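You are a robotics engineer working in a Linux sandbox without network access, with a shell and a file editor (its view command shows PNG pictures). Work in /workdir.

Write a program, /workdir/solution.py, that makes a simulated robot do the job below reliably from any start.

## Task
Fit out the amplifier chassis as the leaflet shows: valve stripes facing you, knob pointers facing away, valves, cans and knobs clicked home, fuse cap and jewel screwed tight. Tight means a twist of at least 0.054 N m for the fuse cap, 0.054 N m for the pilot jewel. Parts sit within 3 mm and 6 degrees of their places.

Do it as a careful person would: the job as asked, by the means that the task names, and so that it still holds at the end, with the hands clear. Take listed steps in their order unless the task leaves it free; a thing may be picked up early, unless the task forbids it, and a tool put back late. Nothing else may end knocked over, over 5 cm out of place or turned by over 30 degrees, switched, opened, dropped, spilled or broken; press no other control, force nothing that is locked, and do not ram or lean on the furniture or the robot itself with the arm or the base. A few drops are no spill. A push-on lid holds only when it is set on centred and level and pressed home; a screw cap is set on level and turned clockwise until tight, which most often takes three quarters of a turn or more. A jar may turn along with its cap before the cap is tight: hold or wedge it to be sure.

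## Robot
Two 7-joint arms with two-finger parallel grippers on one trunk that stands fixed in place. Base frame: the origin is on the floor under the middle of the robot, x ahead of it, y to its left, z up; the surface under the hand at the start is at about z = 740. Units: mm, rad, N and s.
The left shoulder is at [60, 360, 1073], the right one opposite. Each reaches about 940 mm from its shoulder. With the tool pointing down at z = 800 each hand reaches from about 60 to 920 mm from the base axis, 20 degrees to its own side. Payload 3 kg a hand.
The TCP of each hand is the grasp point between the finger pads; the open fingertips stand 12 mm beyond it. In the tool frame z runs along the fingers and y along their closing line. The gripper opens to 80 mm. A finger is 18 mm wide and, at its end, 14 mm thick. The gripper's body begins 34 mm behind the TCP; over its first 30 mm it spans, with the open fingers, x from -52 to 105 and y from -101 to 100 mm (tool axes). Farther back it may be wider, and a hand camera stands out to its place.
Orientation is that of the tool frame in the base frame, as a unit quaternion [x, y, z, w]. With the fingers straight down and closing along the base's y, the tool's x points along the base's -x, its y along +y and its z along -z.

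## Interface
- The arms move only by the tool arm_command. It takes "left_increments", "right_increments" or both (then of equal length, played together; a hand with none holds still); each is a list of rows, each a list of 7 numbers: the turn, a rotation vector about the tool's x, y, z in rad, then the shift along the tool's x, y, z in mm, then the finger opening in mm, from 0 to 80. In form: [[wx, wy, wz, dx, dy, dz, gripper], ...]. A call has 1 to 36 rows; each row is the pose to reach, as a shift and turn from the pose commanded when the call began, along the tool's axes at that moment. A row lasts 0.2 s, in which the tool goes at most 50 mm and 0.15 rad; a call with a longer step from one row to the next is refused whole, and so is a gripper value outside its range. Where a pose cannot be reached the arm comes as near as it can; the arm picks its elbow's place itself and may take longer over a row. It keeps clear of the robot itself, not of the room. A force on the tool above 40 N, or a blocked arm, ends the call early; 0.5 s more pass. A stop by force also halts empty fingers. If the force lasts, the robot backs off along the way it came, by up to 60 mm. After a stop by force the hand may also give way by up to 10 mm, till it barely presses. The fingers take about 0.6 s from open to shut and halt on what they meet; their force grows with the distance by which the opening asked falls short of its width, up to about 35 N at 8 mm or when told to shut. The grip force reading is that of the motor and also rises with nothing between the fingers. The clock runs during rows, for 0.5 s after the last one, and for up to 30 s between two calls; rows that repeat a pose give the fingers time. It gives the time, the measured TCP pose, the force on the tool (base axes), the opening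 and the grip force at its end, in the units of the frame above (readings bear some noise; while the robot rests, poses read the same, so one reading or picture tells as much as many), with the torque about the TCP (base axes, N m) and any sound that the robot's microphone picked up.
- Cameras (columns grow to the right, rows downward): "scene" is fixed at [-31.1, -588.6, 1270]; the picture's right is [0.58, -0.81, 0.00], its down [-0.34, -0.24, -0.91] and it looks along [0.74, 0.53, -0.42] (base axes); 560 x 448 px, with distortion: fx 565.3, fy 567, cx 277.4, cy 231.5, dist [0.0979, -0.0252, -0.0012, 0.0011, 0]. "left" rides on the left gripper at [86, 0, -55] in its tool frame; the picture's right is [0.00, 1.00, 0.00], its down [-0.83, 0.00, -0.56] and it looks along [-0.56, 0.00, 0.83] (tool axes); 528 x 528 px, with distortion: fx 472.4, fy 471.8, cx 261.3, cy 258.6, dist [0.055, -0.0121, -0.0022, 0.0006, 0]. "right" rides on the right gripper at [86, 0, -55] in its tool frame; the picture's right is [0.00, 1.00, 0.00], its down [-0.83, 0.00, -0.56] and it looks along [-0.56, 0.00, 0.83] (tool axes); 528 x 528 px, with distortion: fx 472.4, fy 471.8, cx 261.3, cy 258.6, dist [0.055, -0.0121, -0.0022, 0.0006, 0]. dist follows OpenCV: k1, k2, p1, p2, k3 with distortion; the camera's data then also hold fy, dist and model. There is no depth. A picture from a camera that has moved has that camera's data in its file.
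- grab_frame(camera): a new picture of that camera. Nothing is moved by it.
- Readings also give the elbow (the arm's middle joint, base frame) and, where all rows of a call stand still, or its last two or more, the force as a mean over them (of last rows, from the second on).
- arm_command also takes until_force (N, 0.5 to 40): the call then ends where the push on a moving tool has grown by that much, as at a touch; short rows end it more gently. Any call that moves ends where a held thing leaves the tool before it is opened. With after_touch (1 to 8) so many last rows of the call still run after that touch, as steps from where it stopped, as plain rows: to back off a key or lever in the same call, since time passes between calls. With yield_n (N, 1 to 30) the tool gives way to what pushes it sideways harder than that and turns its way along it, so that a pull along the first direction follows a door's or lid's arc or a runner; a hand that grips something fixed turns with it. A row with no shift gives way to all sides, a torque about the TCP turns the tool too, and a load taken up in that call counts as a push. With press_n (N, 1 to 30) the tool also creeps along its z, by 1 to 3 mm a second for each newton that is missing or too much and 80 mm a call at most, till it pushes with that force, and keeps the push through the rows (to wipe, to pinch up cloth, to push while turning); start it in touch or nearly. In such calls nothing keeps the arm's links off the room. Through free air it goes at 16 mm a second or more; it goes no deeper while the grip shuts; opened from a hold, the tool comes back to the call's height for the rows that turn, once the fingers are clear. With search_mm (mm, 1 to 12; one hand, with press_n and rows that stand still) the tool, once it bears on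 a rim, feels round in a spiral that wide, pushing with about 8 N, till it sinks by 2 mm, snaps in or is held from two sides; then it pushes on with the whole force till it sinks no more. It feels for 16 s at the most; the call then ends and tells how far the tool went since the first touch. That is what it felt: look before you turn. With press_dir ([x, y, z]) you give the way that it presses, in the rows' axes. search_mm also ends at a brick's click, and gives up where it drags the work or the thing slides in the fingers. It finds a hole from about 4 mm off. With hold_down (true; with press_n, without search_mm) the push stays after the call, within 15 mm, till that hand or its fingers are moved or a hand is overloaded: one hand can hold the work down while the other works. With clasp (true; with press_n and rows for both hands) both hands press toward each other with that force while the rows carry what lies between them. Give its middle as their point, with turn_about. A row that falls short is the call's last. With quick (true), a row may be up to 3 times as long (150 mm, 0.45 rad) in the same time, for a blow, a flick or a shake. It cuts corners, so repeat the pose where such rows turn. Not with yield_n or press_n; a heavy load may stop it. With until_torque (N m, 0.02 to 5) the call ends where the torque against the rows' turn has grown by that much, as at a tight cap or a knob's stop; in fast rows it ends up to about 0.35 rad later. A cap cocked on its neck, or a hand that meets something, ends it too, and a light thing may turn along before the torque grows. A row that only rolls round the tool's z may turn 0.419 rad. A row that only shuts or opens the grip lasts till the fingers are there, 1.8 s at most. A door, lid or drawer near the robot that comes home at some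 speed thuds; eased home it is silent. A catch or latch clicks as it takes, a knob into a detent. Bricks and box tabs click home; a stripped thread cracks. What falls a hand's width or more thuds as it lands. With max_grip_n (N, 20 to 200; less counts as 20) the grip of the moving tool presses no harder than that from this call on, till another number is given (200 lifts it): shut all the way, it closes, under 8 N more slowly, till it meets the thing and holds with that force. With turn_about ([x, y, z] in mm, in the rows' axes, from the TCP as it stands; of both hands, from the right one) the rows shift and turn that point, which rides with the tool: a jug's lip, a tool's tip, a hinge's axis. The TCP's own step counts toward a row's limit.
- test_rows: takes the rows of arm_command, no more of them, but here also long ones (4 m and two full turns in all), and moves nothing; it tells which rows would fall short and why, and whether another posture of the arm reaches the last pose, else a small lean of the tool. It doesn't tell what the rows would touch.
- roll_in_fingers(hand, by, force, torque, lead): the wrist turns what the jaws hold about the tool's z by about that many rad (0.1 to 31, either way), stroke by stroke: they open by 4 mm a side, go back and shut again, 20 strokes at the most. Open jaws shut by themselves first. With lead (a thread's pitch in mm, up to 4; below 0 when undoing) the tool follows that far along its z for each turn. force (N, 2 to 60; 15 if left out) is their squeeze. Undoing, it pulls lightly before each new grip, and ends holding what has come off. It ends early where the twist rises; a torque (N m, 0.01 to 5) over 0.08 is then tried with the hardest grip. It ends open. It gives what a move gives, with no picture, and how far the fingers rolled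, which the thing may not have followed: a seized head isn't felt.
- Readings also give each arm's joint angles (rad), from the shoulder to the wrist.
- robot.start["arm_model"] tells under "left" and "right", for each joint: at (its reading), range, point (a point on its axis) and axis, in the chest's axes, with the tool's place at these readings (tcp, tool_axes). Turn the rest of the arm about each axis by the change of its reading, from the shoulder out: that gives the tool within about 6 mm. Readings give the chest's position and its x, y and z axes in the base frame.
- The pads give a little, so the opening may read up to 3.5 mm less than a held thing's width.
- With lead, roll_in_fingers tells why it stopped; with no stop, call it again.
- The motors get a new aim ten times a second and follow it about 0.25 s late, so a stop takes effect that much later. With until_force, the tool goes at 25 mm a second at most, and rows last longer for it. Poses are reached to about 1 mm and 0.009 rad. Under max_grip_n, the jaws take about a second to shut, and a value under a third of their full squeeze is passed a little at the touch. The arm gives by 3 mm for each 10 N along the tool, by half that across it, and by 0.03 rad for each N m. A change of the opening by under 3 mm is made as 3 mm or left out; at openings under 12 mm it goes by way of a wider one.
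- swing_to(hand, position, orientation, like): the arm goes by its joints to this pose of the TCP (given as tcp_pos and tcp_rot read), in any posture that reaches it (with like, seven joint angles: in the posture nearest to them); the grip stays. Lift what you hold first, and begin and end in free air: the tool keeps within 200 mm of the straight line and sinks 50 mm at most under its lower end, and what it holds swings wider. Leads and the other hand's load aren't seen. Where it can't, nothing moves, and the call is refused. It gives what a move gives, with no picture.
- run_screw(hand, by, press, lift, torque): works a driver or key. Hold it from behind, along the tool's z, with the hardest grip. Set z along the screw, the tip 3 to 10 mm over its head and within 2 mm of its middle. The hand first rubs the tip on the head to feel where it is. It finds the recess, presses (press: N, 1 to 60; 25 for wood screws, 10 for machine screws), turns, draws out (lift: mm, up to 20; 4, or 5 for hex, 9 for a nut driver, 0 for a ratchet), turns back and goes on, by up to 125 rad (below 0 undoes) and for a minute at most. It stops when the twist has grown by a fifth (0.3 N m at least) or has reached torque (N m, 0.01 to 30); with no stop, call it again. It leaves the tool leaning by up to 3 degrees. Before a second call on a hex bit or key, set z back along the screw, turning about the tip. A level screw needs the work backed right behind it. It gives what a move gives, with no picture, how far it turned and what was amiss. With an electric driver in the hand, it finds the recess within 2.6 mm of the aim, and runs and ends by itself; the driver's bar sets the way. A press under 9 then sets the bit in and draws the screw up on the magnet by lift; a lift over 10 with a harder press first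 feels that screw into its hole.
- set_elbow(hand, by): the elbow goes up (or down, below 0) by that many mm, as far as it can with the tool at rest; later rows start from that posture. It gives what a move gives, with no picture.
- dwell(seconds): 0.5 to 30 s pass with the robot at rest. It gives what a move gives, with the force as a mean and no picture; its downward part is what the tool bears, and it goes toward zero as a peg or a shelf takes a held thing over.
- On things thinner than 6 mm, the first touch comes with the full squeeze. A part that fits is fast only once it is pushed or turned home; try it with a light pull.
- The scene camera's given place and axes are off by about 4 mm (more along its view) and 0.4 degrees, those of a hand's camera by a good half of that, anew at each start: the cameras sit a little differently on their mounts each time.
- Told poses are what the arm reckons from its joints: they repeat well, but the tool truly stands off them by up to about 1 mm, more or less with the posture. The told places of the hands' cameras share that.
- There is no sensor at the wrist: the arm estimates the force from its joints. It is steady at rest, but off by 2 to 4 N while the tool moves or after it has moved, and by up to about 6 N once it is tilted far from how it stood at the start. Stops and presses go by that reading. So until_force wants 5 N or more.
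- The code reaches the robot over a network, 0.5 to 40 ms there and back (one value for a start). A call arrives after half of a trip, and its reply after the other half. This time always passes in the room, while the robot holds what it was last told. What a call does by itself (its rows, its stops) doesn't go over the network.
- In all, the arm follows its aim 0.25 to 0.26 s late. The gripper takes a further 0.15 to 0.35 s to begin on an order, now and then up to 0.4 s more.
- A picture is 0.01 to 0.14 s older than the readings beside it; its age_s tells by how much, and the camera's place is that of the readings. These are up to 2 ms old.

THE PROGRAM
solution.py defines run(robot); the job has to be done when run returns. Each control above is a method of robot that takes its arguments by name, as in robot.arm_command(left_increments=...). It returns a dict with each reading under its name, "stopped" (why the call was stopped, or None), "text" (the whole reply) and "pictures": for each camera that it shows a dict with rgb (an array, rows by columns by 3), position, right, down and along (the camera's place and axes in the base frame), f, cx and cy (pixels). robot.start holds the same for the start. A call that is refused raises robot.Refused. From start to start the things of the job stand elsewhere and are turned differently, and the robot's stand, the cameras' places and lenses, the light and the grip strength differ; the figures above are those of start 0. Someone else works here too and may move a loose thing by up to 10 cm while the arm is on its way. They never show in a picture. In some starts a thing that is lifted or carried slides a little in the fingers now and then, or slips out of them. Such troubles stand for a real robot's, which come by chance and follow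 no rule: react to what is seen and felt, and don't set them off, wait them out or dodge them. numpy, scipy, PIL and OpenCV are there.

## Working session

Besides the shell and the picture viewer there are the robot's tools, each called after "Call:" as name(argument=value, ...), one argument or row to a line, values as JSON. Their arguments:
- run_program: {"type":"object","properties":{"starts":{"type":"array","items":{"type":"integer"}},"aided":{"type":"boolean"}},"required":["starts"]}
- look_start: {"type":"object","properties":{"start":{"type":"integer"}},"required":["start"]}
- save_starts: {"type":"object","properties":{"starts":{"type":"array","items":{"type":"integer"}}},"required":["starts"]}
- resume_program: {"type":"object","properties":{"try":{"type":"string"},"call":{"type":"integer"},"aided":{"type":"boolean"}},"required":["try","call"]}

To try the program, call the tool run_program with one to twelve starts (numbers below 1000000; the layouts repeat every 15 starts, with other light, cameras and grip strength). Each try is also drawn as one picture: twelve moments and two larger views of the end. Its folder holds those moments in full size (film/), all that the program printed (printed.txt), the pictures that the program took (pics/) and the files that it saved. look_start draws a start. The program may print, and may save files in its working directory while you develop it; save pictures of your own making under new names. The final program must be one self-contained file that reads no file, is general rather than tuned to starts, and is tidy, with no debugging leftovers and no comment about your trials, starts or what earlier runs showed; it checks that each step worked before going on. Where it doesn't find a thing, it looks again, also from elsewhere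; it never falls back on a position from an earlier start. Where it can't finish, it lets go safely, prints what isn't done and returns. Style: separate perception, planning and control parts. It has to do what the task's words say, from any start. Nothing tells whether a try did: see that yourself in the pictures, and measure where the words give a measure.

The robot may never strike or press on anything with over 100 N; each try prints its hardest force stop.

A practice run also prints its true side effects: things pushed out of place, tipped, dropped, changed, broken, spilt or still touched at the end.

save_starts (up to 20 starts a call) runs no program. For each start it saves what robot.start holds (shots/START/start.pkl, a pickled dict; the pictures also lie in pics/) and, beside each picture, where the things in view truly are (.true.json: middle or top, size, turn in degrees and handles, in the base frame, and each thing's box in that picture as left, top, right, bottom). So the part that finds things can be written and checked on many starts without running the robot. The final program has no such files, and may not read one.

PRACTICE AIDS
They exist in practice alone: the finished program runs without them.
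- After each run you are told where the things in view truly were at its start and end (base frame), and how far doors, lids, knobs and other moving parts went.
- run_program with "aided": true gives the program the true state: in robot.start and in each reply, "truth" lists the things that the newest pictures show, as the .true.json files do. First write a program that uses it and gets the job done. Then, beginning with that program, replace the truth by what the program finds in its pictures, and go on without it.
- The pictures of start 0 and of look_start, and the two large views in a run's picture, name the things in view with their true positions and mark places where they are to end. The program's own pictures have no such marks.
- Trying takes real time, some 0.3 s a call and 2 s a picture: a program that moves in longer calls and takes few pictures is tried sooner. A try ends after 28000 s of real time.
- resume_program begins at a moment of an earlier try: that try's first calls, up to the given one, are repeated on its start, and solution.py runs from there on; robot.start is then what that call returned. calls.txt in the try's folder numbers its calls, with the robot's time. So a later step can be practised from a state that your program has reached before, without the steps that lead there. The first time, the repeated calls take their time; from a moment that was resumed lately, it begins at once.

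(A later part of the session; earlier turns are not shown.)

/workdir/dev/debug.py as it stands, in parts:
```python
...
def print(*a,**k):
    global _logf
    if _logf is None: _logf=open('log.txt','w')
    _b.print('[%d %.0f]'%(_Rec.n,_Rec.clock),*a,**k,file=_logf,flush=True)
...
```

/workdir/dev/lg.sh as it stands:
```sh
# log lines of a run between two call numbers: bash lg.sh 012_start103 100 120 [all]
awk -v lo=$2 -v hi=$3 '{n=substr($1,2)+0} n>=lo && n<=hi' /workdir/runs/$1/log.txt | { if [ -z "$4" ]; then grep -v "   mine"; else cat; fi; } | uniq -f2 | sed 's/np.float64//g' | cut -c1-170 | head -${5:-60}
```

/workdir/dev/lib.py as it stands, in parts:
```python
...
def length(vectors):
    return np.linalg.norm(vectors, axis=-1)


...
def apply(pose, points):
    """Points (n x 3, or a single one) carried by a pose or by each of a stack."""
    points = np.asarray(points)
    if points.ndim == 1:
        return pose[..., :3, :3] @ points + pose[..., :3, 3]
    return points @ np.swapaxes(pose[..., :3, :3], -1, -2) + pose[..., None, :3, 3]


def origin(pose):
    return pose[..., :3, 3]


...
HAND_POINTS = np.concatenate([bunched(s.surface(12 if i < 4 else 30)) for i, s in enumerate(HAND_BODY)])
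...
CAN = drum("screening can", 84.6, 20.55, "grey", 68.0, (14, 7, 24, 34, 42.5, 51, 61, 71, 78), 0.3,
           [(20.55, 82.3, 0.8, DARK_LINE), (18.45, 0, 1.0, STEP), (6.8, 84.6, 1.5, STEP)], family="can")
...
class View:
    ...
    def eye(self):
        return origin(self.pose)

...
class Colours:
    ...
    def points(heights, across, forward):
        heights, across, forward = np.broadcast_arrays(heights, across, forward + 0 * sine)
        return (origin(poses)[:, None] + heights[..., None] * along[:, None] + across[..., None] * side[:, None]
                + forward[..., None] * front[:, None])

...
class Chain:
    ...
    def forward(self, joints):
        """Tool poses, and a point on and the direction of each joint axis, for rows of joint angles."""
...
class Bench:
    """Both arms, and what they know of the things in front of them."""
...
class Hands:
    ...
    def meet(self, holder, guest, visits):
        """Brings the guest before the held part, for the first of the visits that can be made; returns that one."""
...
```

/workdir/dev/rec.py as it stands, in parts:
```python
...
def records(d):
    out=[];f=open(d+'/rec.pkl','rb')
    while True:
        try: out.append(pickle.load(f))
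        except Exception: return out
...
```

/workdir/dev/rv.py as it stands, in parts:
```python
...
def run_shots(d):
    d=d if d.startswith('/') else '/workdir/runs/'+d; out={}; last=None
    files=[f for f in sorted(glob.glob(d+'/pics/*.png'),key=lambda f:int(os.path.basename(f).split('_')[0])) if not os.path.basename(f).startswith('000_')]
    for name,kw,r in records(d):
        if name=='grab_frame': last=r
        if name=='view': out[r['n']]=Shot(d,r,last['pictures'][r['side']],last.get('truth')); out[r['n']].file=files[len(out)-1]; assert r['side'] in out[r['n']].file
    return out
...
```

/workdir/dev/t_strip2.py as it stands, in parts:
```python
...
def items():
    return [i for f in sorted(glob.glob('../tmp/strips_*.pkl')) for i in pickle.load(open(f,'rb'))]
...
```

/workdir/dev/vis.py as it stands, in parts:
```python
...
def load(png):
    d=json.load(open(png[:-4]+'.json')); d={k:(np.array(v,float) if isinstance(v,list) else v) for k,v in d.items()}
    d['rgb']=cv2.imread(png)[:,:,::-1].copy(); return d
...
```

```bash
cd /workdir/dev; OMP_NUM_THREADS=1 python3 t_meet.py 2>&1 | grep -v "REFUSED view" | cut -c1-330 | head -50
```

```text
014_start114 162 arm_command r [1.0, 0.71, 0.26, 1.66, -1.05, 0.99, -1.42] el [186.0, -124.0, 1261.0] tcp [373.0, 251.0, 858.0] | other el [11.0, 254.0, 1378.0] [381.0, 561.0, 1168.0] right hand out of reach, approached as far as the arm can: row 11 (row 11: the arm would meet the other arm; s
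014_start114 203 arm_command r [1.35, 0.86, 0.02, 1.48, -1.0, 1.29, -1.18] el [124.0, -73.0, 1216.0] tcp [340.0, 257.0, 839.0] | other el [-60.0, 367.0, 1377.0] [381.0, 560.0, 1170.0] right hand out of reach, approached as far as the arm can: row 11 (row 11: the arm would meet the other arm; s
017_start123 440 arm_command l [1.59, 0.82, -0.27, 1.66, -0.74, 1.37, -0.5] el [75.0, 74.0, 1230.0] tcp [324.0, -168.0, 829.0] | other el [-80.0, -364.0, 1368.0] [380.0, -500.0, 1170.0] left hand out of reach, approached as far as the arm can: row 11 (row 11: the arm would meet the other arm; sh
017_start123 452 arm_command l [1.26, 0.8, 0.13, 1.64, -0.99, 1.51, -0.37] el [136.0, 86.0, 1233.0] tcp [324.0, -169.0, 830.0] | other el [-80.0, -364.0, 1368.0] [380.0, -500.0, 1170.0] left hand out of reach, approached as far as the arm can: row 11 (row 11: the arm would meet the other arm; sh
017_start125 1063 arm_command l [1.33, 1.01, 0.03, 1.31, -0.91, 1.3, -1.08] el [131.0, 57.0, 1172.0] tcp [340.0, -274.0, 797.0] | other el [-83.0, -364.0, 1367.0] [379.0, -500.0, 1170.0] left hand out of reach, approached as far as the arm can: row 9 (row 9: the arm would meet the other arm; shor
017_start125 1066 arm_command l [0.81, 0.93, 0.71, 1.73, -1.49, 1.72, -0.63] el [221.0, 113.0, 1213.0] tcp [324.0, -178.0, 827.0] | other el [-83.0, -364.0, 1367.0] [379.0, -500.0, 1170.0] left hand out of reach, approached as far as the arm can: row 24 (row 24: the arm would meet the other arm; sh
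017_start125 1071 arm_command l [0.95, 0.84, 0.53, 1.76, -1.41, 1.62, -0.61] el [190.0, 106.0, 1231.0] tcp [325.0, -177.0, 831.0] | other el [-82.0, -364.0, 1367.0] [379.0, -500.0, 1170.0] left hand out of reach, approached as far as the arm can: row 25 (row 25: the arm would meet the other arm; sh
017_start126 906 arm_command r [1.8, 1.09, -0.67, 1.51, -0.69, 0.62, -1.06] el [39.0, -47.0, 1163.0] tcp [360.0, 318.0, 801.0] | other el [-62.0, 377.0, 1375.0] [382.0, 560.0, 1172.0] right hand out of reach, approached as far as the arm can: row 10 (row 10: the arm would meet the other arm; s
017_start128 449 arm_command r [0.57, 0.05, 0.34, 2.34, -0.78, 1.6, -1.69] el [124.0, -286.0, 1385.0] tcp [400.0, -162.0, 996.0] | other el [218.0, 304.0, 1353.0] [513.0, 143.0, 842.0] right hand out of reach, approached as far as the arm can: row 26 (row 26: the arm would meet the other arm; s
017_start128 451 arm_command r [0.55, 0.05, 0.35, 2.34, -0.77, 1.59, -1.7] el [124.0, -288.0, 1385.0] tcp [401.0, -162.0, 995.0] | other el [218.0, 304.0, 1353.0] [513.0, 143.0, 842.0] right hand out of reach, approached as far as the arm can: row 26 (row 26: the arm would meet the other arm; s
017_start128 453 arm_command r [0.53, 0.05, 0.38, 2.34, -0.77, 1.6, -1.7] el [126.0, -287.0, 1384.0] tcp [399.0, -161.0, 995.0] | other el [218.0, 304.0, 1353.0] [513.0, 143.0, 842.0] right hand out of reach, approached as far as the arm can: row 26 (row 26: the arm would meet the other arm; s
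017_start129 157 arm_command r [1.49, 0.74, -0.3, 1.69, -0.77, 0.82, -1.61] el [106.0, -92.0, 1254.0] tcp [368.0, 253.0, 849.0] | other el [-10.0, 282.0, 1382.0] [381.0, 560.0, 1170.0] right hand out of reach, approached as far as the arm can: row 12 (row 12: the arm would meet the other arm; s
017_start129 158 arm_command r [1.49, 0.74, -0.3, 1.69, -0.76, 0.82, -1.61] el [106.0, -92.0, 1254.0] tcp [368.0, 253.0, 849.0] | other el [-10.0, 282.0, 1382.0] [381.0, 560.0, 1170.0] right hand out of reach, approached as far as the arm can: row 1 (row 1: the arm would meet the other arm; sho
017_start129 159 arm_command r [1.49, 0.74, -0.3, 1.69, -0.76, 0.82, -1.61] el [106.0, -92.0, 1254.0] tcp [368.0, 253.0, 849.0] | other el [-10.0, 282.0, 1382.0] [382.0, 560.0, 1170.0] right hand out of reach, approached as far as the arm can: row 1 (row 1: the arm would meet the other arm; sho
017_start129 160 arm_command r [1.49, 0.74, -0.3, 1.69, -0.76, 0.82, -1.61] el [106.0, -92.0, 1254.0] tcp [368.0, 253.0, 849.0] | other el [-10.0, 282.0, 1382.0] [382.0, 560.0, 1170.0] right hand out of reach, approached as far as the arm can: row 1 (row 1: the arm would meet the other arm; sho
017_start130 719 arm_command r [0.85, 0.31, 0.49, 2.06, -0.72, 1.46, -0.69] el [141.0, -209.0, 1351.0] tcp [286.0, 74.0, 946.0] | other el [-31.0, 308.0, 1382.0] [380.0, 560.0, 1170.0] right hand out of reach, approached as far as the arm can: row 7 (row 7: the arm would meet the other arm; sho
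017_start130 1185 arm_command l [1.28, 1.03, 0.14, 1.3, -0.8, 1.67, -0.48] el [137.0, 57.0, 1166.0] tcp [305.0, -196.0, 792.0] | other el [-73.0, -340.0, 1371.0] [380.0, -501.0, 1168.0] left hand out of reach, approached as far as the arm can: row 11 (row 11: the arm would meet the other arm; sh
017_start131 500 arm_command r [2.09, 1.53, -1.48, 1.38, 0.62, 1.34, -2.48] el [-24.0, -44.0, 1079.0] tcp [398.0, 244.0, 929.0] | other el [-38.0, 324.0, 1382.0] [381.0, 561.0, 1170.0] right hand out of reach, approached as far as the arm can: row 3 (row 3: the arm would meet the other arm; sho
017_start131 503 arm_command r [2.09, 1.53, -1.48, 1.37, 0.62, 1.34, -2.48] el [-24.0, -44.0, 1078.0] tcp [398.0, 244.0, 929.0] | other el [-38.0, 324.0, 1382.0] [381.0, 561.0, 1170.0] right hand out of reach, approached as far as the arm can: row 1 (row 1: the arm would meet the other arm; sho
```

```bash
cd /workdir/dev; cat > t_meet2.py <<'EOF'
from rv import *
import pickle,types
rows,ok=pickle.load(open('/workdir/tmp/meet.pkl','rb'))
R=records('/workdir/runs/017_start131'); r=types.SimpleNamespace(start=R[0][2]); b=Bench(r)
A={a.side:a for a in b.arms}
print(A['right'].chain.points.round(), A['right'].chain.axes.round(2))
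last=None
for r in rows:
    if r[0].endswith('131') and r[1]>503: continue
    s=1 if r[3]=='right' else -1
    T,P,ax=A[r[3]].chain.forward(np.array([r[4]]))
    m=np.array([1,s,1])
    print(r[0][-3:],r[1],r[3][0],'el',(P[0,3]*m).round(),'wr',(P[0,5]*m).round(),'w7',(P[0,6]*m).round(),'tcp',(origin(T[0])*m).round(),'x',(T[0,:3,0]*m).round(1),r[10][0][60:260])
EOF
OMP_NUM_THREADS=1 python3 t_meet2.py 2>&1 | cut -c1-400 | head -50; ls /workdir/runs/017_start131/film
```

```text
[[  60. -360. 1073.]
 [  60. -360. 1073.]
 [  65. -359. 1389.]
 [ 146. -343. 1388.]
 [ 523. -268. 1307.]
 [ 523. -268. 1307.]
 [ 609. -250. 1200.]] [[ 0.    0.    1.  ]
 [-0.11  0.99  0.  ]
 [ 0.01  0.    1.  ]
 [-0.2   0.98  0.  ]
 [ 0.9   0.18 -0.41]
 [-0.2   0.98  0.  ]
 [-0.    0.   -1.  ]]
114 162 r el [ 186. -124. 1261.] wr [ 271.  197. 1051.] w7 [314. 265. 938.] tcp [373. 252. 859.] x [0.8 0.2 0.6] ow 11 (row 11: the arm would meet the other arm; short by 7.0 mm and 0.14 rad)
114 203 r el [ 124.  -73. 1216.] wr [ 190.  253. 1007.] w7 [264. 290. 896.] tcp [339. 257. 839.] x [0.6 0.1 0.8] ow 11 (row 11: the arm would meet the other arm; short by 9.0 mm and 0.122 rad)
123 440 l el [  76.  -74. 1230.] wr [173. 219. 987.] w7 [256. 223. 877.] tcp [324. 167. 829.] x [ 0.2 -0.4  0.9] w 11 (row 11: the arm would meet the other arm; short by 10.0 mm and 0.157 rad)
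123 452 l el [ 136.  -86. 1233.] wr [180. 222. 993.] w7 [256. 223. 877.] tcp [324. 169. 829.] x [ 0.2 -0.5  0.9] w 11 (row 11: the arm would meet the other arm; short by 10.0 mm and 0.14 rad)
125 1063 l el [ 131.  -57. 1172.] wr [202. 274. 974.] w7 [272. 310. 860.] tcp [341. 274. 797.] x [ 0.7 -0.1  0.7] w 9 (row 9: the arm would meet the other arm; short by 5.0 mm and 0.087 rad)
125 1066 l el [ 221. -113. 1213.] wr [169. 204. 987.] w7 [244. 217. 871.] tcp [324. 178. 826.] x [ 0.4 -0.1  0.9] w 24 (row 24: the arm would meet the other arm; short by 6.0 mm and 0.017 rad)
125 1071 l el [ 190. -106. 1231.] wr [164. 199. 986.] w7 [242. 214. 872.] tcp [325. 177. 830.] x [ 0.4 -0.1  0.9] w 25 (row 25: the arm would meet the other arm; short by 37.0 mm and 0.122 rad)
126 906 r el [  39.  -47. 1163.] wr [214. 233. 949.] w7 [278. 314. 857.] tcp [360. 318. 801.] x [ 0.6 -0.   0.8] ow 10 (row 10: the arm would meet the other arm; short by 3.0 mm and 0.07 rad)
128 449 r el [ 124. -286. 1385.] wr [ 319.  -30. 1161.] w7 [ 378.  -76. 1044.] tcp [ 400. -161.  997.] x [0.9 0.  0.4] ow 26 (row 26: the arm would meet the other arm; short by 15.0 mm and 0.122 rad)
128 451 r el [ 125. -287. 1385.] wr [ 323.  -32. 1161.] w7 [ 381.  -77. 1044.] tcp [ 401. -162.  995.] x [0.9 0.  0.4] ow 26 (row 26: the arm would meet the other arm; short by 14.0 mm and 0.105 rad)
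128 453 r el [ 126. -287. 1385.] wr [ 322.  -30. 1161.] w7 [ 380.  -76. 1044.] tcp [ 400. -161.  995.] x [0.9 0.  0.4] ow 26 (row 26: the arm would meet the other arm; short by 17.0 mm and 0.14 rad)
129 157 r el [ 106.  -92. 1254.] wr [ 245.  199. 1030.] w7 [302. 267. 924.] tcp [368. 253. 850.] x [0.7 0.3 0.6] ow 12 (row 12: the arm would meet the other arm; short by 4.0 mm and 0.087 rad)
129 158 r el [ 106.  -92. 1254.] wr [ 245.  199. 1030.] w7 [302. 267. 924.] tcp [368. 253. 849.] x [0.7 0.3 0.6] ow 1 (row 1: the arm would meet the other arm; short by 23.0 mm and 0.105 rad)
129 159 r el [ 106.  -92. 1254.] wr [ 245.  199. 1030.] w7 [302. 267. 924.] tcp [368. 253. 849.] x [0.7 0.3 0.6] ow 1 (row 1: the arm would meet the other arm; short by 23.0 mm and 0.105 rad)
129 160 r el [ 106.  -92. 1254.] wr [ 245.  199. 1030.] w7 [302. 267. 924.] tcp [368. 253. 849.] x [0.7 0.3 0.6] ow 1 (row 1: the arm would meet the other arm; short by 23.0 mm and 0.105 rad)
130 719 r el [ 141. -209. 1352.] wr [ 194.  122. 1147.] w7 [ 243.  131. 1018.] tcp [286.  74. 947.] x [ 0.6 -0.5  0.7] ow 7 (row 7: the arm would meet the other arm; short by 25.0 mm and 0.122 rad)
130 1185 l el [ 137.  -57. 1166.] wr [184. 277. 964.] w7 [252. 263. 843.] tcp [304. 195. 792.] x [ 0.3 -0.4  0.9] w 11 (row 11: the arm would meet the other arm; short by 10.0 mm and 0.175 rad)
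131 500 r el [ -24.  -44. 1078.] wr [ 211.  269. 1053.] w7 [334. 289. 992.] tcp [397. 244. 929.] x [0.8 0.3 0.5] ow 3 (row 3: the arm would meet the other arm; short by 11.0 mm and 0.0 rad)
131 503 r el [ -24.  -44. 1078.] wr [ 211.  269. 1053.] w7 [333. 289. 992.] tcp [397. 244. 929.] x [0.8 0.3 0.5] ow 1 (row 1: the arm would meet the other arm; short by 37.0 mm and 0.0 rad)
00_0s.png
01_30s.png
02_62s.png
03_118s.png
04_171s.png
05_225s.png
06_298s.png
07_376s.png
08_466s.png
09_577s.png
10_760s.png
11_929s.png
```

```bash
cd /workdir/dev; cat > t_meet3.py <<'EOF'
from rv import *
import pickle,types
rows,ok=pickle.load(open('/workdir/tmp/meet.pkl','rb'))
R=records('/workdir/runs/017_start131'); r=types.SimpleNamespace(start=R[0][2]); b=Bench(r)
A={a.side:a for a in b.arms}
out=[]
for r in ok:
    if r[0].endswith('131') and r[1]>499: continue
    s=1 if r[3]=='right' else -1
    T,P,ax=A[r[3]].chain.forward(np.array([r[4]]))
    m=np.array([1,s,1])
    w=P[0,5]*m
    d=length((w-[60,360,0])[:2])
    h=apply(T[0],HAND_POINTS.reshape(-1,3))*m
    dh=length((h-[60,360,0])[:,:2]).min()
    out.append((d,dh,r[0][-3:],r[1],r[3][0],w.round(),(origin(T[0])*m).round()))
d=np.array([o[0] for o in out]); print(len(d),[(t,(d<t).sum()) for t in (180,200,220,240,260,280,300,330)])
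seen=set()
for o in sorted(out,key=lambda o:o[0]):
    k=(o[2],o[3]//15)
    if k in seen or o[0]>290: continue
    seen.add(k); print('%.0f %.0f'%o[:2],*o[2:])
print('fail')
for r in rows:
    if r[0].endswith('131') and r[1]>500: continue
    s=1 if r[3]=='right' else -1
    T,P,ax=A[r[3]].chain.forward(np.array([r[4]]))
    m=np.array([1,s,1]); w=P[0,5]*m
    h=apply(T[0],HAND_POINTS.reshape(-1,3))*m
    kw=[x for x in records('/workdir/runs/'+r[0]) if 'refused' not in x[2]][r[1]][1]
    print(r[0][-3:],r[1],'%.0f %.0f'%(length((w-[60,360,0])[:2]),length((h-[60,360,0])[:,:2]).min()),len(kw[r[3]+'_increments']),r[10][0][55:70])
EOF
OMP_NUM_THREADS=1 python3 t_meet3.py 2>&1 | cut -c1-200 | head -70
```

```text
21110 [(180, np.int64(5)), (200, np.int64(20)), (220, np.int64(43)), (240, np.int64(79)), (260, np.int64(106)), (280, np.int64(154)), (300, np.int64(268)), (330, np.int64(337))]
168 90 127 169 r [215. 297. 985.] [383. 299. 835.]
174 91 123 463 l [202. 260. 965.] [371. 210. 825.]
179 86 130 1042 l [201. 250. 994.] [307. 203. 802.]
188 99 119 269 r [192. 226. 985.] [301. 110. 825.]
188 99 119 271 r [192. 225. 985.] [300. 110. 825.]
191 130 t14 324 l [ 245.  312. 1006.] [311. 418. 819.]
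191 74 125 1067 l [166. 201. 985.] [325. 178. 827.]
194 123 t14 276 l [244. 296. 961.] [308. 402. 773.]
195 124 124 296 r [241. 287. 997.] [383. 264. 823.]
198 82 123 97 r [175. 199. 973.] [324. 285. 829.]
201 71 126 907 r [220. 238. 957.] [360. 317. 800.]
206 127 t14 235 l [253. 287. 978.] [306. 409. 796.]
212 103 114 1015 r [167. 177. 937.] [317. 110. 783.]
212 126 125 970 l [223. 223. 934.] [397. 186. 797.]
217 136 t14 240 l [ 261.  279. 1001.] [315. 402. 821.]
218 171 115 50 r [ 275.  323. 1061.] [367. 378. 863.]
219 140 131 498 r [ 256.  263. 1014.] [397. 244. 840.]
219 170 130 50 r [ 276.  321. 1062.] [365. 376. 863.]
220 146 t14 201 l [264. 276. 996.] [312. 412. 823.]
223 98 116 865 l [223. 208. 924.] [389. 274. 787.]
224 118 126 94 r [145. 153. 970.] [312. 197. 826.]
224 103 126 823 l [201. 186. 935.] [369. 237. 793.]
229 145 122 184 r [240. 219. 965.] [400. 151. 822.]
230 156 123 670 l [ 269.  262. 1170.] [315. 175. 968.]
231 145 130 262 r [ 281.  291. 1025.] [404. 368. 853.]
234 142 118 101 r [269. 253. 977.] [314. 381. 797.]
235 170 121 1171 l [286. 294. 943.] [331. 412. 757.]
236 171 121 1169 l [284. 286. 980.] [333. 402. 793.]
237 143 130 248 r [ 285.  284. 1020.] [410. 365. 851.]
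238 142 t14 372 l [273. 255. 982.] [314. 403. 817.]
238 145 115 412 l [ 257.  227. 1084.] [320. 213. 868.]
238 150 118 105 r [276. 260. 938.] [321. 388. 759.]
239 155 130 231 r [ 290.  296. 1018.] [419. 377. 853.]
239 127 121 52 r [139. 134. 970.] [304. 182. 825.]
242 108 121 705 l [149. 135. 985.] [264. 245. 826.]
245 110 121 670 l [156. 135. 986.] [270. 246. 827.]
245 121 129 161 r [ 245.  199. 1030.] [368. 253. 849.]
249 114 126 924 r [248. 196. 978.] [372. 256. 801.]
251 165 rt6 74 l [286. 252. 986.] [416. 257. 803.]
255 173 rt8 144 r [306. 295. 968.] [458. 362. 817.]
260 141 126 852 l [252. 185. 951.] [367. 298. 793.]
260 141 125 996 l [222. 156. 948.] [389. 165. 797.]
261 197 130 1189 l [ 305.  268. 1027.] [338. 204. 814.]
262 164 118 246 r [ 258.  189. 1067.] [330. 173. 854.]
262 143 119 100 r [ 293.  240. 1069.] [328. 335. 868.]
262 184 116 890 l [290. 235. 932.] [474. 230. 802.]
262 143 117 920 l [271. 203. 915.] [440. 259. 778.]
264 157 126 883 r [174. 122. 934.] [321.  41. 785.]
264 157 126 885 r [174. 122. 934.] [321.  41. 785.]
271 143 112 169 r [ 278.  199. 1031.] [391. 275. 852.]
272 130 130 1120 l [ 170.  111. 1176.] [271. 145. 978.]
273 182 rt1 51 l [ 321.  280. 1038.] [355. 362. 831.]
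273 168 rt2 308 l [278. 195. 972.] [426. 183. 802.]
273 212 rt1 63 l [ 320.  277. 1022.] [350. 358. 815.]
275 184 rt2 291 l [ 297.  221. 1000.] [421. 197. 814.]
275 133 130 1261 l [ 172.  108. 1178.] [272. 144. 980.]
276 185 121 1124 l [ 323.  278. 1045.] [357. 361. 838.]
277 134 130 850 l [ 167.  105. 1175.] [270. 141. 978.]
277 234 121 703 l [ 317.  256. 1089.] [346. 304. 871.]
278 145 126 931 r [281. 192. 943.] [407. 254. 768.]
278 243 130 60 r [321. 265. 975.] [358. 349. 769.]
280 183 130 1255 l [ 286.  195. 1041.] [332. 192. 821.]
280 190 121 1134 l [328. 278. 976.] [354. 362. 769.]
283 200 125 943 l [ 308.  223. 1038.] [354. 221. 818.]
284 155 126 303 r [ 221.  127. 1026.] [331.  97. 832.]
284 171 125 408 r [ 312.  230. 1051.] [368. 339. 862.]
284 178 116 348 r [288. 190. 988.] [446. 185. 829.]
284 204 rt0 157 l [319. 242. 966.] [475. 235. 805.]
284 166 128 1051 l [275. 175. 935.] [447. 211. 794.]
```

```bash
cd /workdir/dev; bash lg.sh 017_start131 485 504 all; echo; bash lg.sh 017_start129 150 165; echo;  bash lg.sh 017_start129 325 350
```

```text
[487 890] touch at 2.3 nudge (0, 0) [-1.9 -0.4  2.7]
[488 892]    >> arm_command ['heard: snap']
[488 892]    pressing [-6.4  2.5 25.8] [0.41, 0.16, 0.12]
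[489 894] pressed 0 to 1.0 ['heard: snap'] [-0.   1.1  6.3]
[492 897] SEATED screening can at (-10, 140) agree 0.54 off [ 0.6 -0.1 -0.5] tilt 0.3 yaw 0.0
[492 897]    mine screening [ -9.6 140.   41.8] ax [-0.0, 0.0, 1.0] mk ?0 | err [0.2 0.3 0.7] true yaw -160.0 tilt 0 my tilt 0
[492 897] ===== screening can at (-10, 60)
[494 906] elbow left rise 15 off [0.12, -0.0, -0.1, -0.0, -0.06, 0.0, 0.05] moved [0.57, 0.16]
[496 912] elbow right rise 20 off [-0.08, 0.0, 0.09, 0.0, -0.07, -0.01, 0.04] moved [0.51, 0.23]
[500 921]    >> arm_command ['right hand out of reach, approached as far as the arm can: row 3 (row 3: the arm would meet the other arm; short by 11.0 mm and 0.0 rad)']
[500 921] travel short right [66. 24.] [2.09, 1.53, -1.48, 1.38, 0.62, 1.34, -2.48]
[500 921] detour right
[501 922]    >> set_elbow ['right hand out of reach, approached as far as the arm can: row 1']
[501 922] elbow right rise 160 off [0.81, 0.75, -1.48, 0.02, 1.46, -0.1, -0.72] moved [0.28, 0.11]
[502 925]    >> set_elbow ['right hand out of reach, approached as far as the arm can: row 1']
[502 925] elbow right rise 159 off [0.81, 0.74, -1.48, 0.02, 1.46, -0.1, -0.72] moved [0.0, 0.0]
[503 929]    >> arm_command ['right hand out of reach, approached as far as the arm can: row 1 (row 1: the arm would meet the other arm; short by 37.0 mm and 0.0 rad)']
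[503 929] travel short right [121. 176.] [2.09, 1.53, -1.48, 1.37, 0.62, 1.34, -2.48]
[503 929] detour right
[504 929]    >> set_elbow ['right hand out of reach, approached as far as the arm can: row 1']
[504 929] elbow right rise 159 off [0.81, 0.74, -1.48, 0.02, 1.46, -0.1, -0.72] moved [0.0, 0.0]
[504 929] Traceback (most recent call last):
[504 929] real 2270 cpu 231 peak MB 340

[150 305]    >> arm_command ['heard: snap']
[150 305]    pressing [-4.1 -4.8 25.7] [-0.19, 0.35, -0.05]
[151 306] pressed 0 to 0.2 ['heard: snap'] [-1.7 -2.  13.2]
[154 310] SEATED power valve at (62, 28) agree 0.57 off [ 0.2 -0.3  0.4] tilt 0.4 yaw 0.1
[154 310] ===== power valve at (62, -28)
[157 325]    >> arm_command ['right hand out of reach, approached as far as the arm can: row 12 (row 12: the arm would meet the other arm; short by 4.0 mm and 0.087 rad)'
[157 325] travel short right [31. 37.] [1.49, 0.74, -0.3, 1.69, -0.77, 0.82, -1.61]
[157 325] detour right
[158 325]    >> arm_command ['right hand out of reach, approached as far as the arm can: row 1 (row 1: the arm would meet the other arm; short by 23.0 mm and 0.105 rad)']
[158 325] travel short right [818. 164.] [1.49, 0.74, -0.3, 1.69, -0.76, 0.82, -1.61]
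[159 326]    >> arm_command ['right hand out of reach, approached as far as the arm can: row 1 (row 1: the arm would meet the other arm; short by 23.0 mm and 0.105 rad)']
[159 326] travel short right [818. 164.] [1.49, 0.74, -0.3, 1.69, -0.76, 0.82, -1.61]
[160 327]    >> arm_command ['right hand out of reach, approached as far as the arm can: row 1 (row 1: the arm would meet the other arm; short by 23.0 mm and 0.105 rad)']
[160 327] travel short right [818. 164.] [1.49, 0.74, -0.3, 1.69, -0.76, 0.82, -1.61]
[160 327] PICK ('right', 's87 p90 r-143', (46.8), 'cost 4.3 effort 2.1')
[163 340] track agree 0.48 colour 0.23 moved [ 0.7  0.2 -0.2]

[328 625] elbow left rise 12 off [-0.13, 0.0, 0.15, 0.01, -0.07, -0.07, 0.02] moved [0.94, 0.11]
[329 625] PICK ('left', 's27 p-60 r10', (45.64), 'cost 7.6 effort 2.3')
[332 637] track agree 0.59 colour 0.49 moved [-0.   0.7 -0.4]
[336 641] descent short 0.7
[337 643] take left preamp valve opening 30.7
[339 645] grip left 1 agree 0.68 moved [ 0.3  0.1 -0.2] 0.5 deg s26 p-60 r10
[339 645] visits ['s24 p180 r90', 's24 p180 r-90', 's24 p135 r90']
[341 651]    >> arm_command ['heard: thud']
[342 652] elbow right rise 10 off [0.44, -0.05, -0.34, -0.01, -0.22, 0.03, 0.22] moved [0.1, 0.0]
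[345 658] grip left 2 agree 0.57 moved [2.8 0.1 0.2] 3.7 deg s23 p-64 r10
[348 700] elbow left rise 9 off [-0.32, 0.05, 0.42, 0.03, -0.44, -0.09, 0.22] moved [0.47, 0.1]
[349 700] grip left 1 agree 0.68 moved [-1.8 -0.   0.7] 2.4 deg s26 p-62 r-17
```

```bash
cd /workdir/dev; grep -l "test_rows\|swing_to" exp*.py; head -40 /workdir/runs/017_start131/log.txt | grep -i "can\|screen" | cut -c1-170; grep -n "screening\|screen" /workdir/runs/017_start131/log.txt | cut -c1-170 | sed -n 1,30p
cp /workdir/solution.py /workdir/tmp/solution_017.py
cat > /workdir/solution.py <<'EOF'
import numpy as np, time
from scipy.spatial.transform import Rotation
def run(robot):
    s=robot.start
    print([k for k in s])
    R=Rotation.from_quat(s['right_tcp_rot']).as_matrix()
    for d in np.r_[np.eye(3),-np.eye(3)]:
        t=time.time()
        r=robot.test_rows(right_increments=[[0,0,0,*(R.T@d*k),60] for k in (15,30,45)])
        print(d,'%.2f'%(time.time()-t),{k:v for k,v in r.items() if k not in('pictures',)})
    try:
        r=robot.swing_to(hand='right',position=[450,0,1100],orientation=[0,1,0,0],like=[0.229,-0.108,0.096,2.187,0.012,1.063,0.318])
        print(r['text'])
    except robot.Refused as e: print('refused',e)
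EOF
```

```text
[112 250]    >> arm_command ['right hand out of reach, approached as far as the arm can: row 9 (row 9: the arm is stretched; short by 8.0 mm and 0.0 rad)']
232:[449 819] ===== screening can at (-10, 140)
233:[453 831]    mine screening [ -68.4 -377.5  -33.4] ax [0.28, 0.96, 0.0] mk ?75 | err [1.6 0.5 0.6] true yaw -141.0 tilt 90 my tilt 90
237:[461 849] take right screening can opening 39.4
239:[463 851]    mine screening [ -69.  -377.1   37.9] ax [0.27, 0.96, 0.01] mk ?75 | err [1.  0.  0.9] true yaw 152.0 tilt 90 my tilt 90
243:[469 860]    mine screening [-110.3  -42.5  101.7] ax [-0.0, 0.73, 0.68] mk ?90 | err [0.3 0.4 0.7] true yaw -90.0 tilt 46 my tilt 47
244:[474 866] take left screening can opening 39.7
247:[480 874]    mine screening [-110.2  -42.3  101.5] ax [-0.0, 0.72, 0.69] mk ?90 | err [-0.3  1.1 -0.2] true yaw -90.0 tilt 46 my tilt 46
249:[482 880]    mine screening [-10.1 140.5 133.6] ax [-0.01, 0.0, 1.0] mk ?20 | err [ 1.  -0.1  1.9] true yaw -160.0 tilt 0 my tilt 1
254:[492 897] SEATED screening can at (-10, 140) agree 0.54 off [ 0.6 -0.1 -0.5] tilt 0.3 yaw 0.0
255:[492 897]    mine screening [ -9.6 140.   41.8] ax [-0.0, 0.0, 1.0] mk ?0 | err [0.2 0.3 0.7] true yaw -160.0 tilt 0 my tilt 0
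256:[492 897] ===== screening can at (-10, 60)
```

Call:
resume_program(
  try="017_start131",
  call=500,
)

```text
start 131: the program ran to its end; ended at 926 s after 7 calls; force stops 0; side effects: none; picture: runs/018_start131/film.png
truly, at the start (base frame, mm): amplifier chassis middle [648.0, 75.0, 811.0], turned -90.0 degrees; mains fuse middle [681.0, -170.0, 768.0], turned -90.0 degrees; power valve middle [479.0, 78.0, 768.0], turned 117.0 degrees; power valve middle [493.0, 384.0, 768.0], turned -172.0 degrees; power valve middle [731.0, 478.0, 756.0], turned 81.0 degrees; power valve middle [795.0, 360.0, 768.0], turned -177.0 degrees; preamp valve middle [509.0, 149.0, 768.0], turned 114.0 degrees; preamp valve middle [695.0, 364.0, 768.0], turned -114.0 degrees; rectifier valve middle [520.0, 243.0, 768.0], turned -7.0 degrees; screening can middle [758.0, -164.0, 772.0], turned -160.0 degrees; screening can middle [582.0, -303.0, 772.0], turned -141.0 degrees; pointer knob middle [799.0, -320.0, 751.0], turned 4.0 degrees; pointer knob middle [483.0, 13.0, 761.0], turned 99.0 degrees; pointer knob middle [501.0, -144.0, 761.0], turned 76.0 degrees; pointer knob middle [457.0, -279.0, 751.0], turned -10.0 degrees; fuse cap middle [806.0, -232.0, 764.0], turned -58.0 degrees
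truly, at the end (base frame, mm): amplifier chassis middle [648.0, 75.0, 811.0], turned -90.0 degrees; mains fuse middle [681.0, -170.0, 768.0], turned -90.0 degrees; power valve middle [713.0, 159.0, 858.0], turned -90.0 degrees; power valve middle [712.0, 103.0, 858.0], turned -90.0 degrees; power valve middle [713.0, -9.0, 858.0], turned -90.0 degrees; power valve middle [713.0, 47.0, 858.0], turned -90.0 degrees; preamp valve middle [640.0, 215.0, 844.0], turned -90.0 degrees; preamp valve middle [641.0, 135.0, 844.0], turned -90.0 degrees; rectifier valve middle [641.0, 19.0, 850.0], turned -90.0 degrees; screening can middle [758.0, -164.0, 772.0], turned -160.0 degrees; screening can middle [640.0, 215.0, 847.0], turned -160.0 degrees; pointer knob middle [799.0, -320.0, 751.0], turned 4.0 degrees; pointer knob middle [483.0, 13.0, 761.0], turned 99.0 degrees; pointer knob middle [501.0, -144.0, 761.0], turned 76.0 degrees; pointer knob middle [457.0, -279.0, 751.0], turned -10.0 degrees; fuse cap middle [806.0, -232.0, 764.0], turned -58.0 degrees
bow', 'right_tcp_pos', 'right_tcp_rot', 'right_force', 'right_wrist_torque', 'right_opening', 'right_finger_force', 'right_joint angles', 'right_elbow', 'right hand out of reach, approached as far as the arm can', "right joints allow a turn about the tool's z of", 'chest position', 'chest axes', 'pictures', 'arm_model']
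[1. 0. 0.] 0.18 {'stopped': None, 'text': 'every row is in reach', 'every row is in reach': ''}
[0. 1. 0.] 0.16 {'stopped': None, 'text': 'every row is in reach', 'every row is in reach': ''}
[0. 0. 1.] 0.19 {'stopped': None, 'text': 'right hand would fall short: row 1, 2, 3 (row 1: the arm would meet the other arm; short by 15.0 mm and 0.0 rad; no clear posture reaches the last pose from here; it does with the tool turned by [0.209, 0.087, 0.14] rad about the base axes)', 'right hand would fall short': 'row 1, 2, 3 (row 1: the arm would meet the other arm; short by 15.0 mm and 0.0 rad; no clear posture reaches the last pose from here; it does with the tool turned by [0.209, 0.087, 0.14] rad about the base axes)'}
[-1. -0. -0.] 0.19 {'stopped': None, 'text': 'right hand would fall short: row 1, 2, 3 (row 1: the arm would meet the other arm; short by 12.0 mm and 0.0 rad; no clear posture reaches the last pose from here; it does with the tool turned by [0.14, 0.209, 0.0] rad about the base axes)', 'right hand would fall short': 'row 1, 2, 3 (row 1: the arm would meet the other arm; short by 12.0 mm and 0.0 rad; no clear posture reaches the last pose from here; it does with the tool turned by [0.14, 0.209, 0.0] rad about the base axes)'}
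[-0. -1. -0.] 0.14 {'stopped': None, 'text': 'every row is in reach', 'every row is in reach': ''}
[-0. -0. -1.] 0.15 {'stopped': None, 'text': 'every row is in reach', 'every row is in reach': ''}
clock: 925.7
left_tcp_pos: [380.8, 560.8, 1169.9]
left_tcp_rot: [0.003, 1.0, 0.002, 0.002]
left_force: [-0.7, -0.5, -0.1]
left_wrist_torque: [0.2, -0.01, 0.02]
left_opening: 49.6
left_finger_force: 0.1
left_joint angles: [-0.433, -0.579, -0.101, 2.375, -0.059, 1.34, -0.51]
left_elbow: [-38.0, 323.9, 1382.1]
right_tcp_pos: [449.6, 0.3, 1100.5]
right_tcp_rot: [-0.001, 1.0, 0.002, -0.001]
right_force: [0.5, 1.8, -0.3]
right_wrist_torque: [-0.13, -0.03, -0.08]
right_opening: 53.4
right_finger_force: 0.0
right_joint angles: [0.297, -0.08, 0.438, 2.077, 0.042, 1.136, 0.712]
right_elbow: [97.0, -311.9, 1394.1]
chest position: [-0.1, 0.1, 1073.1]
chest axes: [[1.0, -0.0001, 0.0001], [0.0001, 1.0, 0.0], [-0.0001, 0.0, 1.0]]
```

```bash
cd /workdir/dev; cp /workdir/tmp/solution_017.py /workdir/solution.py; cat > t_tmp.py <<'EOF'
from state import *
S=run_shots('017_start131'); last=None
for n in sorted(S):
    cans=[apply(p,CAN.middle).round().tolist() for k,p in S[n].loose if 'can' in k]
    if cans!=last: print(n,S[n].side,cans,len(S[n].loose)); last=cans
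print([n for n in sorted(S) if n>488])
EOF
OMP_NUM_THREADS=1 python3 t_tmp.py; grep -n "^\[" /workdir/runs/017_start131/log.txt | sed -n 1,24p | cut -c1-170
```

```text
3 right [] 0
52 right [[-68.0, -378.0, -33.0], [107.0, -240.0, -32.0]] 16
280 left [[-68.0, -378.0, -33.0], [-209.0, 126.0, -35.0]] 12
285 left [[-68.0, -378.0, -33.0], [-205.0, 128.0, -35.0]] 12
456 right [[-205.0, 128.0, -35.0], [-68.0, -378.0, -33.0]] 9
463 right [[-205.0, 128.0, -35.0]] 8
[492, 497, 499]
1:[48 78] right chassis [650.4  75.4 805.9] mount [ 85.7  -3.1 -55.7]
2:[48 78] left chassis [650.   75.3 805.3] mount [ 88.7  -0.5 -56.1]
3:[48 78] loose [('screc', -68, -377), ('screc', 106, -240), ('preav', 45, 288), ('preav', -141, 74), ('powev', -170, 3), ('rectv', -129, 167), ('powev', -156, 308), ('po
4:[48 78] ===== power valve at (62, 84)
5:[51 119] elbow right rise 14 off [-0.07, 0.0, 0.08, -0.0, -0.04, 0.03, 0.02] moved [0.71, 0.36]
6:[54 123]    mine power [-172.2    4.1  -37.2] ax [0.89, 0.45, 0.05] mk ?28 | err [-0.8  0.8  0.7] true yaw 117.0 tilt 89 my tilt 87
7:[54 123] PICK ('right', 's45 p90 r180', np.float64(46.8), 'cost 2.6 effort 1.1')
8:[57 145] track agree 0.51 colour 0.38 moved [ 0.2 -1.  -0.5]
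9:[60 149] descent short 0.9
10:[61 150] take right power valve opening 31.0
11:[63 152] grip right 1 agree 0.51 moved [-1.4 -0.1 -1.7] 3.7 deg s44 p86 r-180
12:[63 152]    mine power [-170.4    3.6   34. ] ax [0.89, 0.44, 0.09] mk ?26 | err [1.1 0.3 1.9] true yaw 117.0 tilt 89 my tilt 85
13:[63 152] visits ['s87 p0 r0', 's87 p0 r-12', 's87 p0 r12']
14:[66 158] elbow right rise 10 off [-0.64, 0.09, 0.69, 0.03, -0.28, -0.22, 0.12] moved [0.24, 0.16]
15:[69 162] grip right 2 agree 0.51 moved [ 0.3 -0.1  1.5] 4.2 deg s44 p90 r-180
16:[69 162]    mine power [-110.2  -45.3   98.1] ax [0.0, 0.73, 0.68] mk 144 | err [ 0.5 -0.4  1.1] true yaw -146.0 tilt 47 my tilt 47
17:[69 162] visits ['s87 p0 r-12', 's87 p0 r-25', 's87 p0 r-38']
18:[73 165] grip right 2 agree 0.52 moved [-0.1 -0.1  0.3] 0.3 deg s44 p90 r137
19:[73 165]    mine power [-110.   -45.1   98. ] ax [0.0, 0.74, 0.68] mk 145 | err [ 0.6 -0.2  1. ] true yaw -146.0 tilt 47 my tilt 47
20:[77 170] take left power valve opening 31.6
21:[82 178] elbow right rise 10 off [-0.09, 0.0, 0.07, -0.0, 0.04, 0.0, -0.05] moved [0.5, 0.2]
22:[83 178] grip left 1 agree 0.54 moved [0.1 0.2 0. ] 0.3 deg s87 p-0 r-12
23:[83 178]    mine power [-110.   -45.2   97.7] ax [-0.0, 0.74, 0.67] mk 146 | err [-0.1  0.3  0. ] true yaw -146.0 tilt 47 my tilt 48
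24:[85 182] grip left 1 agree 0.61 moved [-0.  -0.   0.1] 0.1 deg s87 p-0 r-12
```

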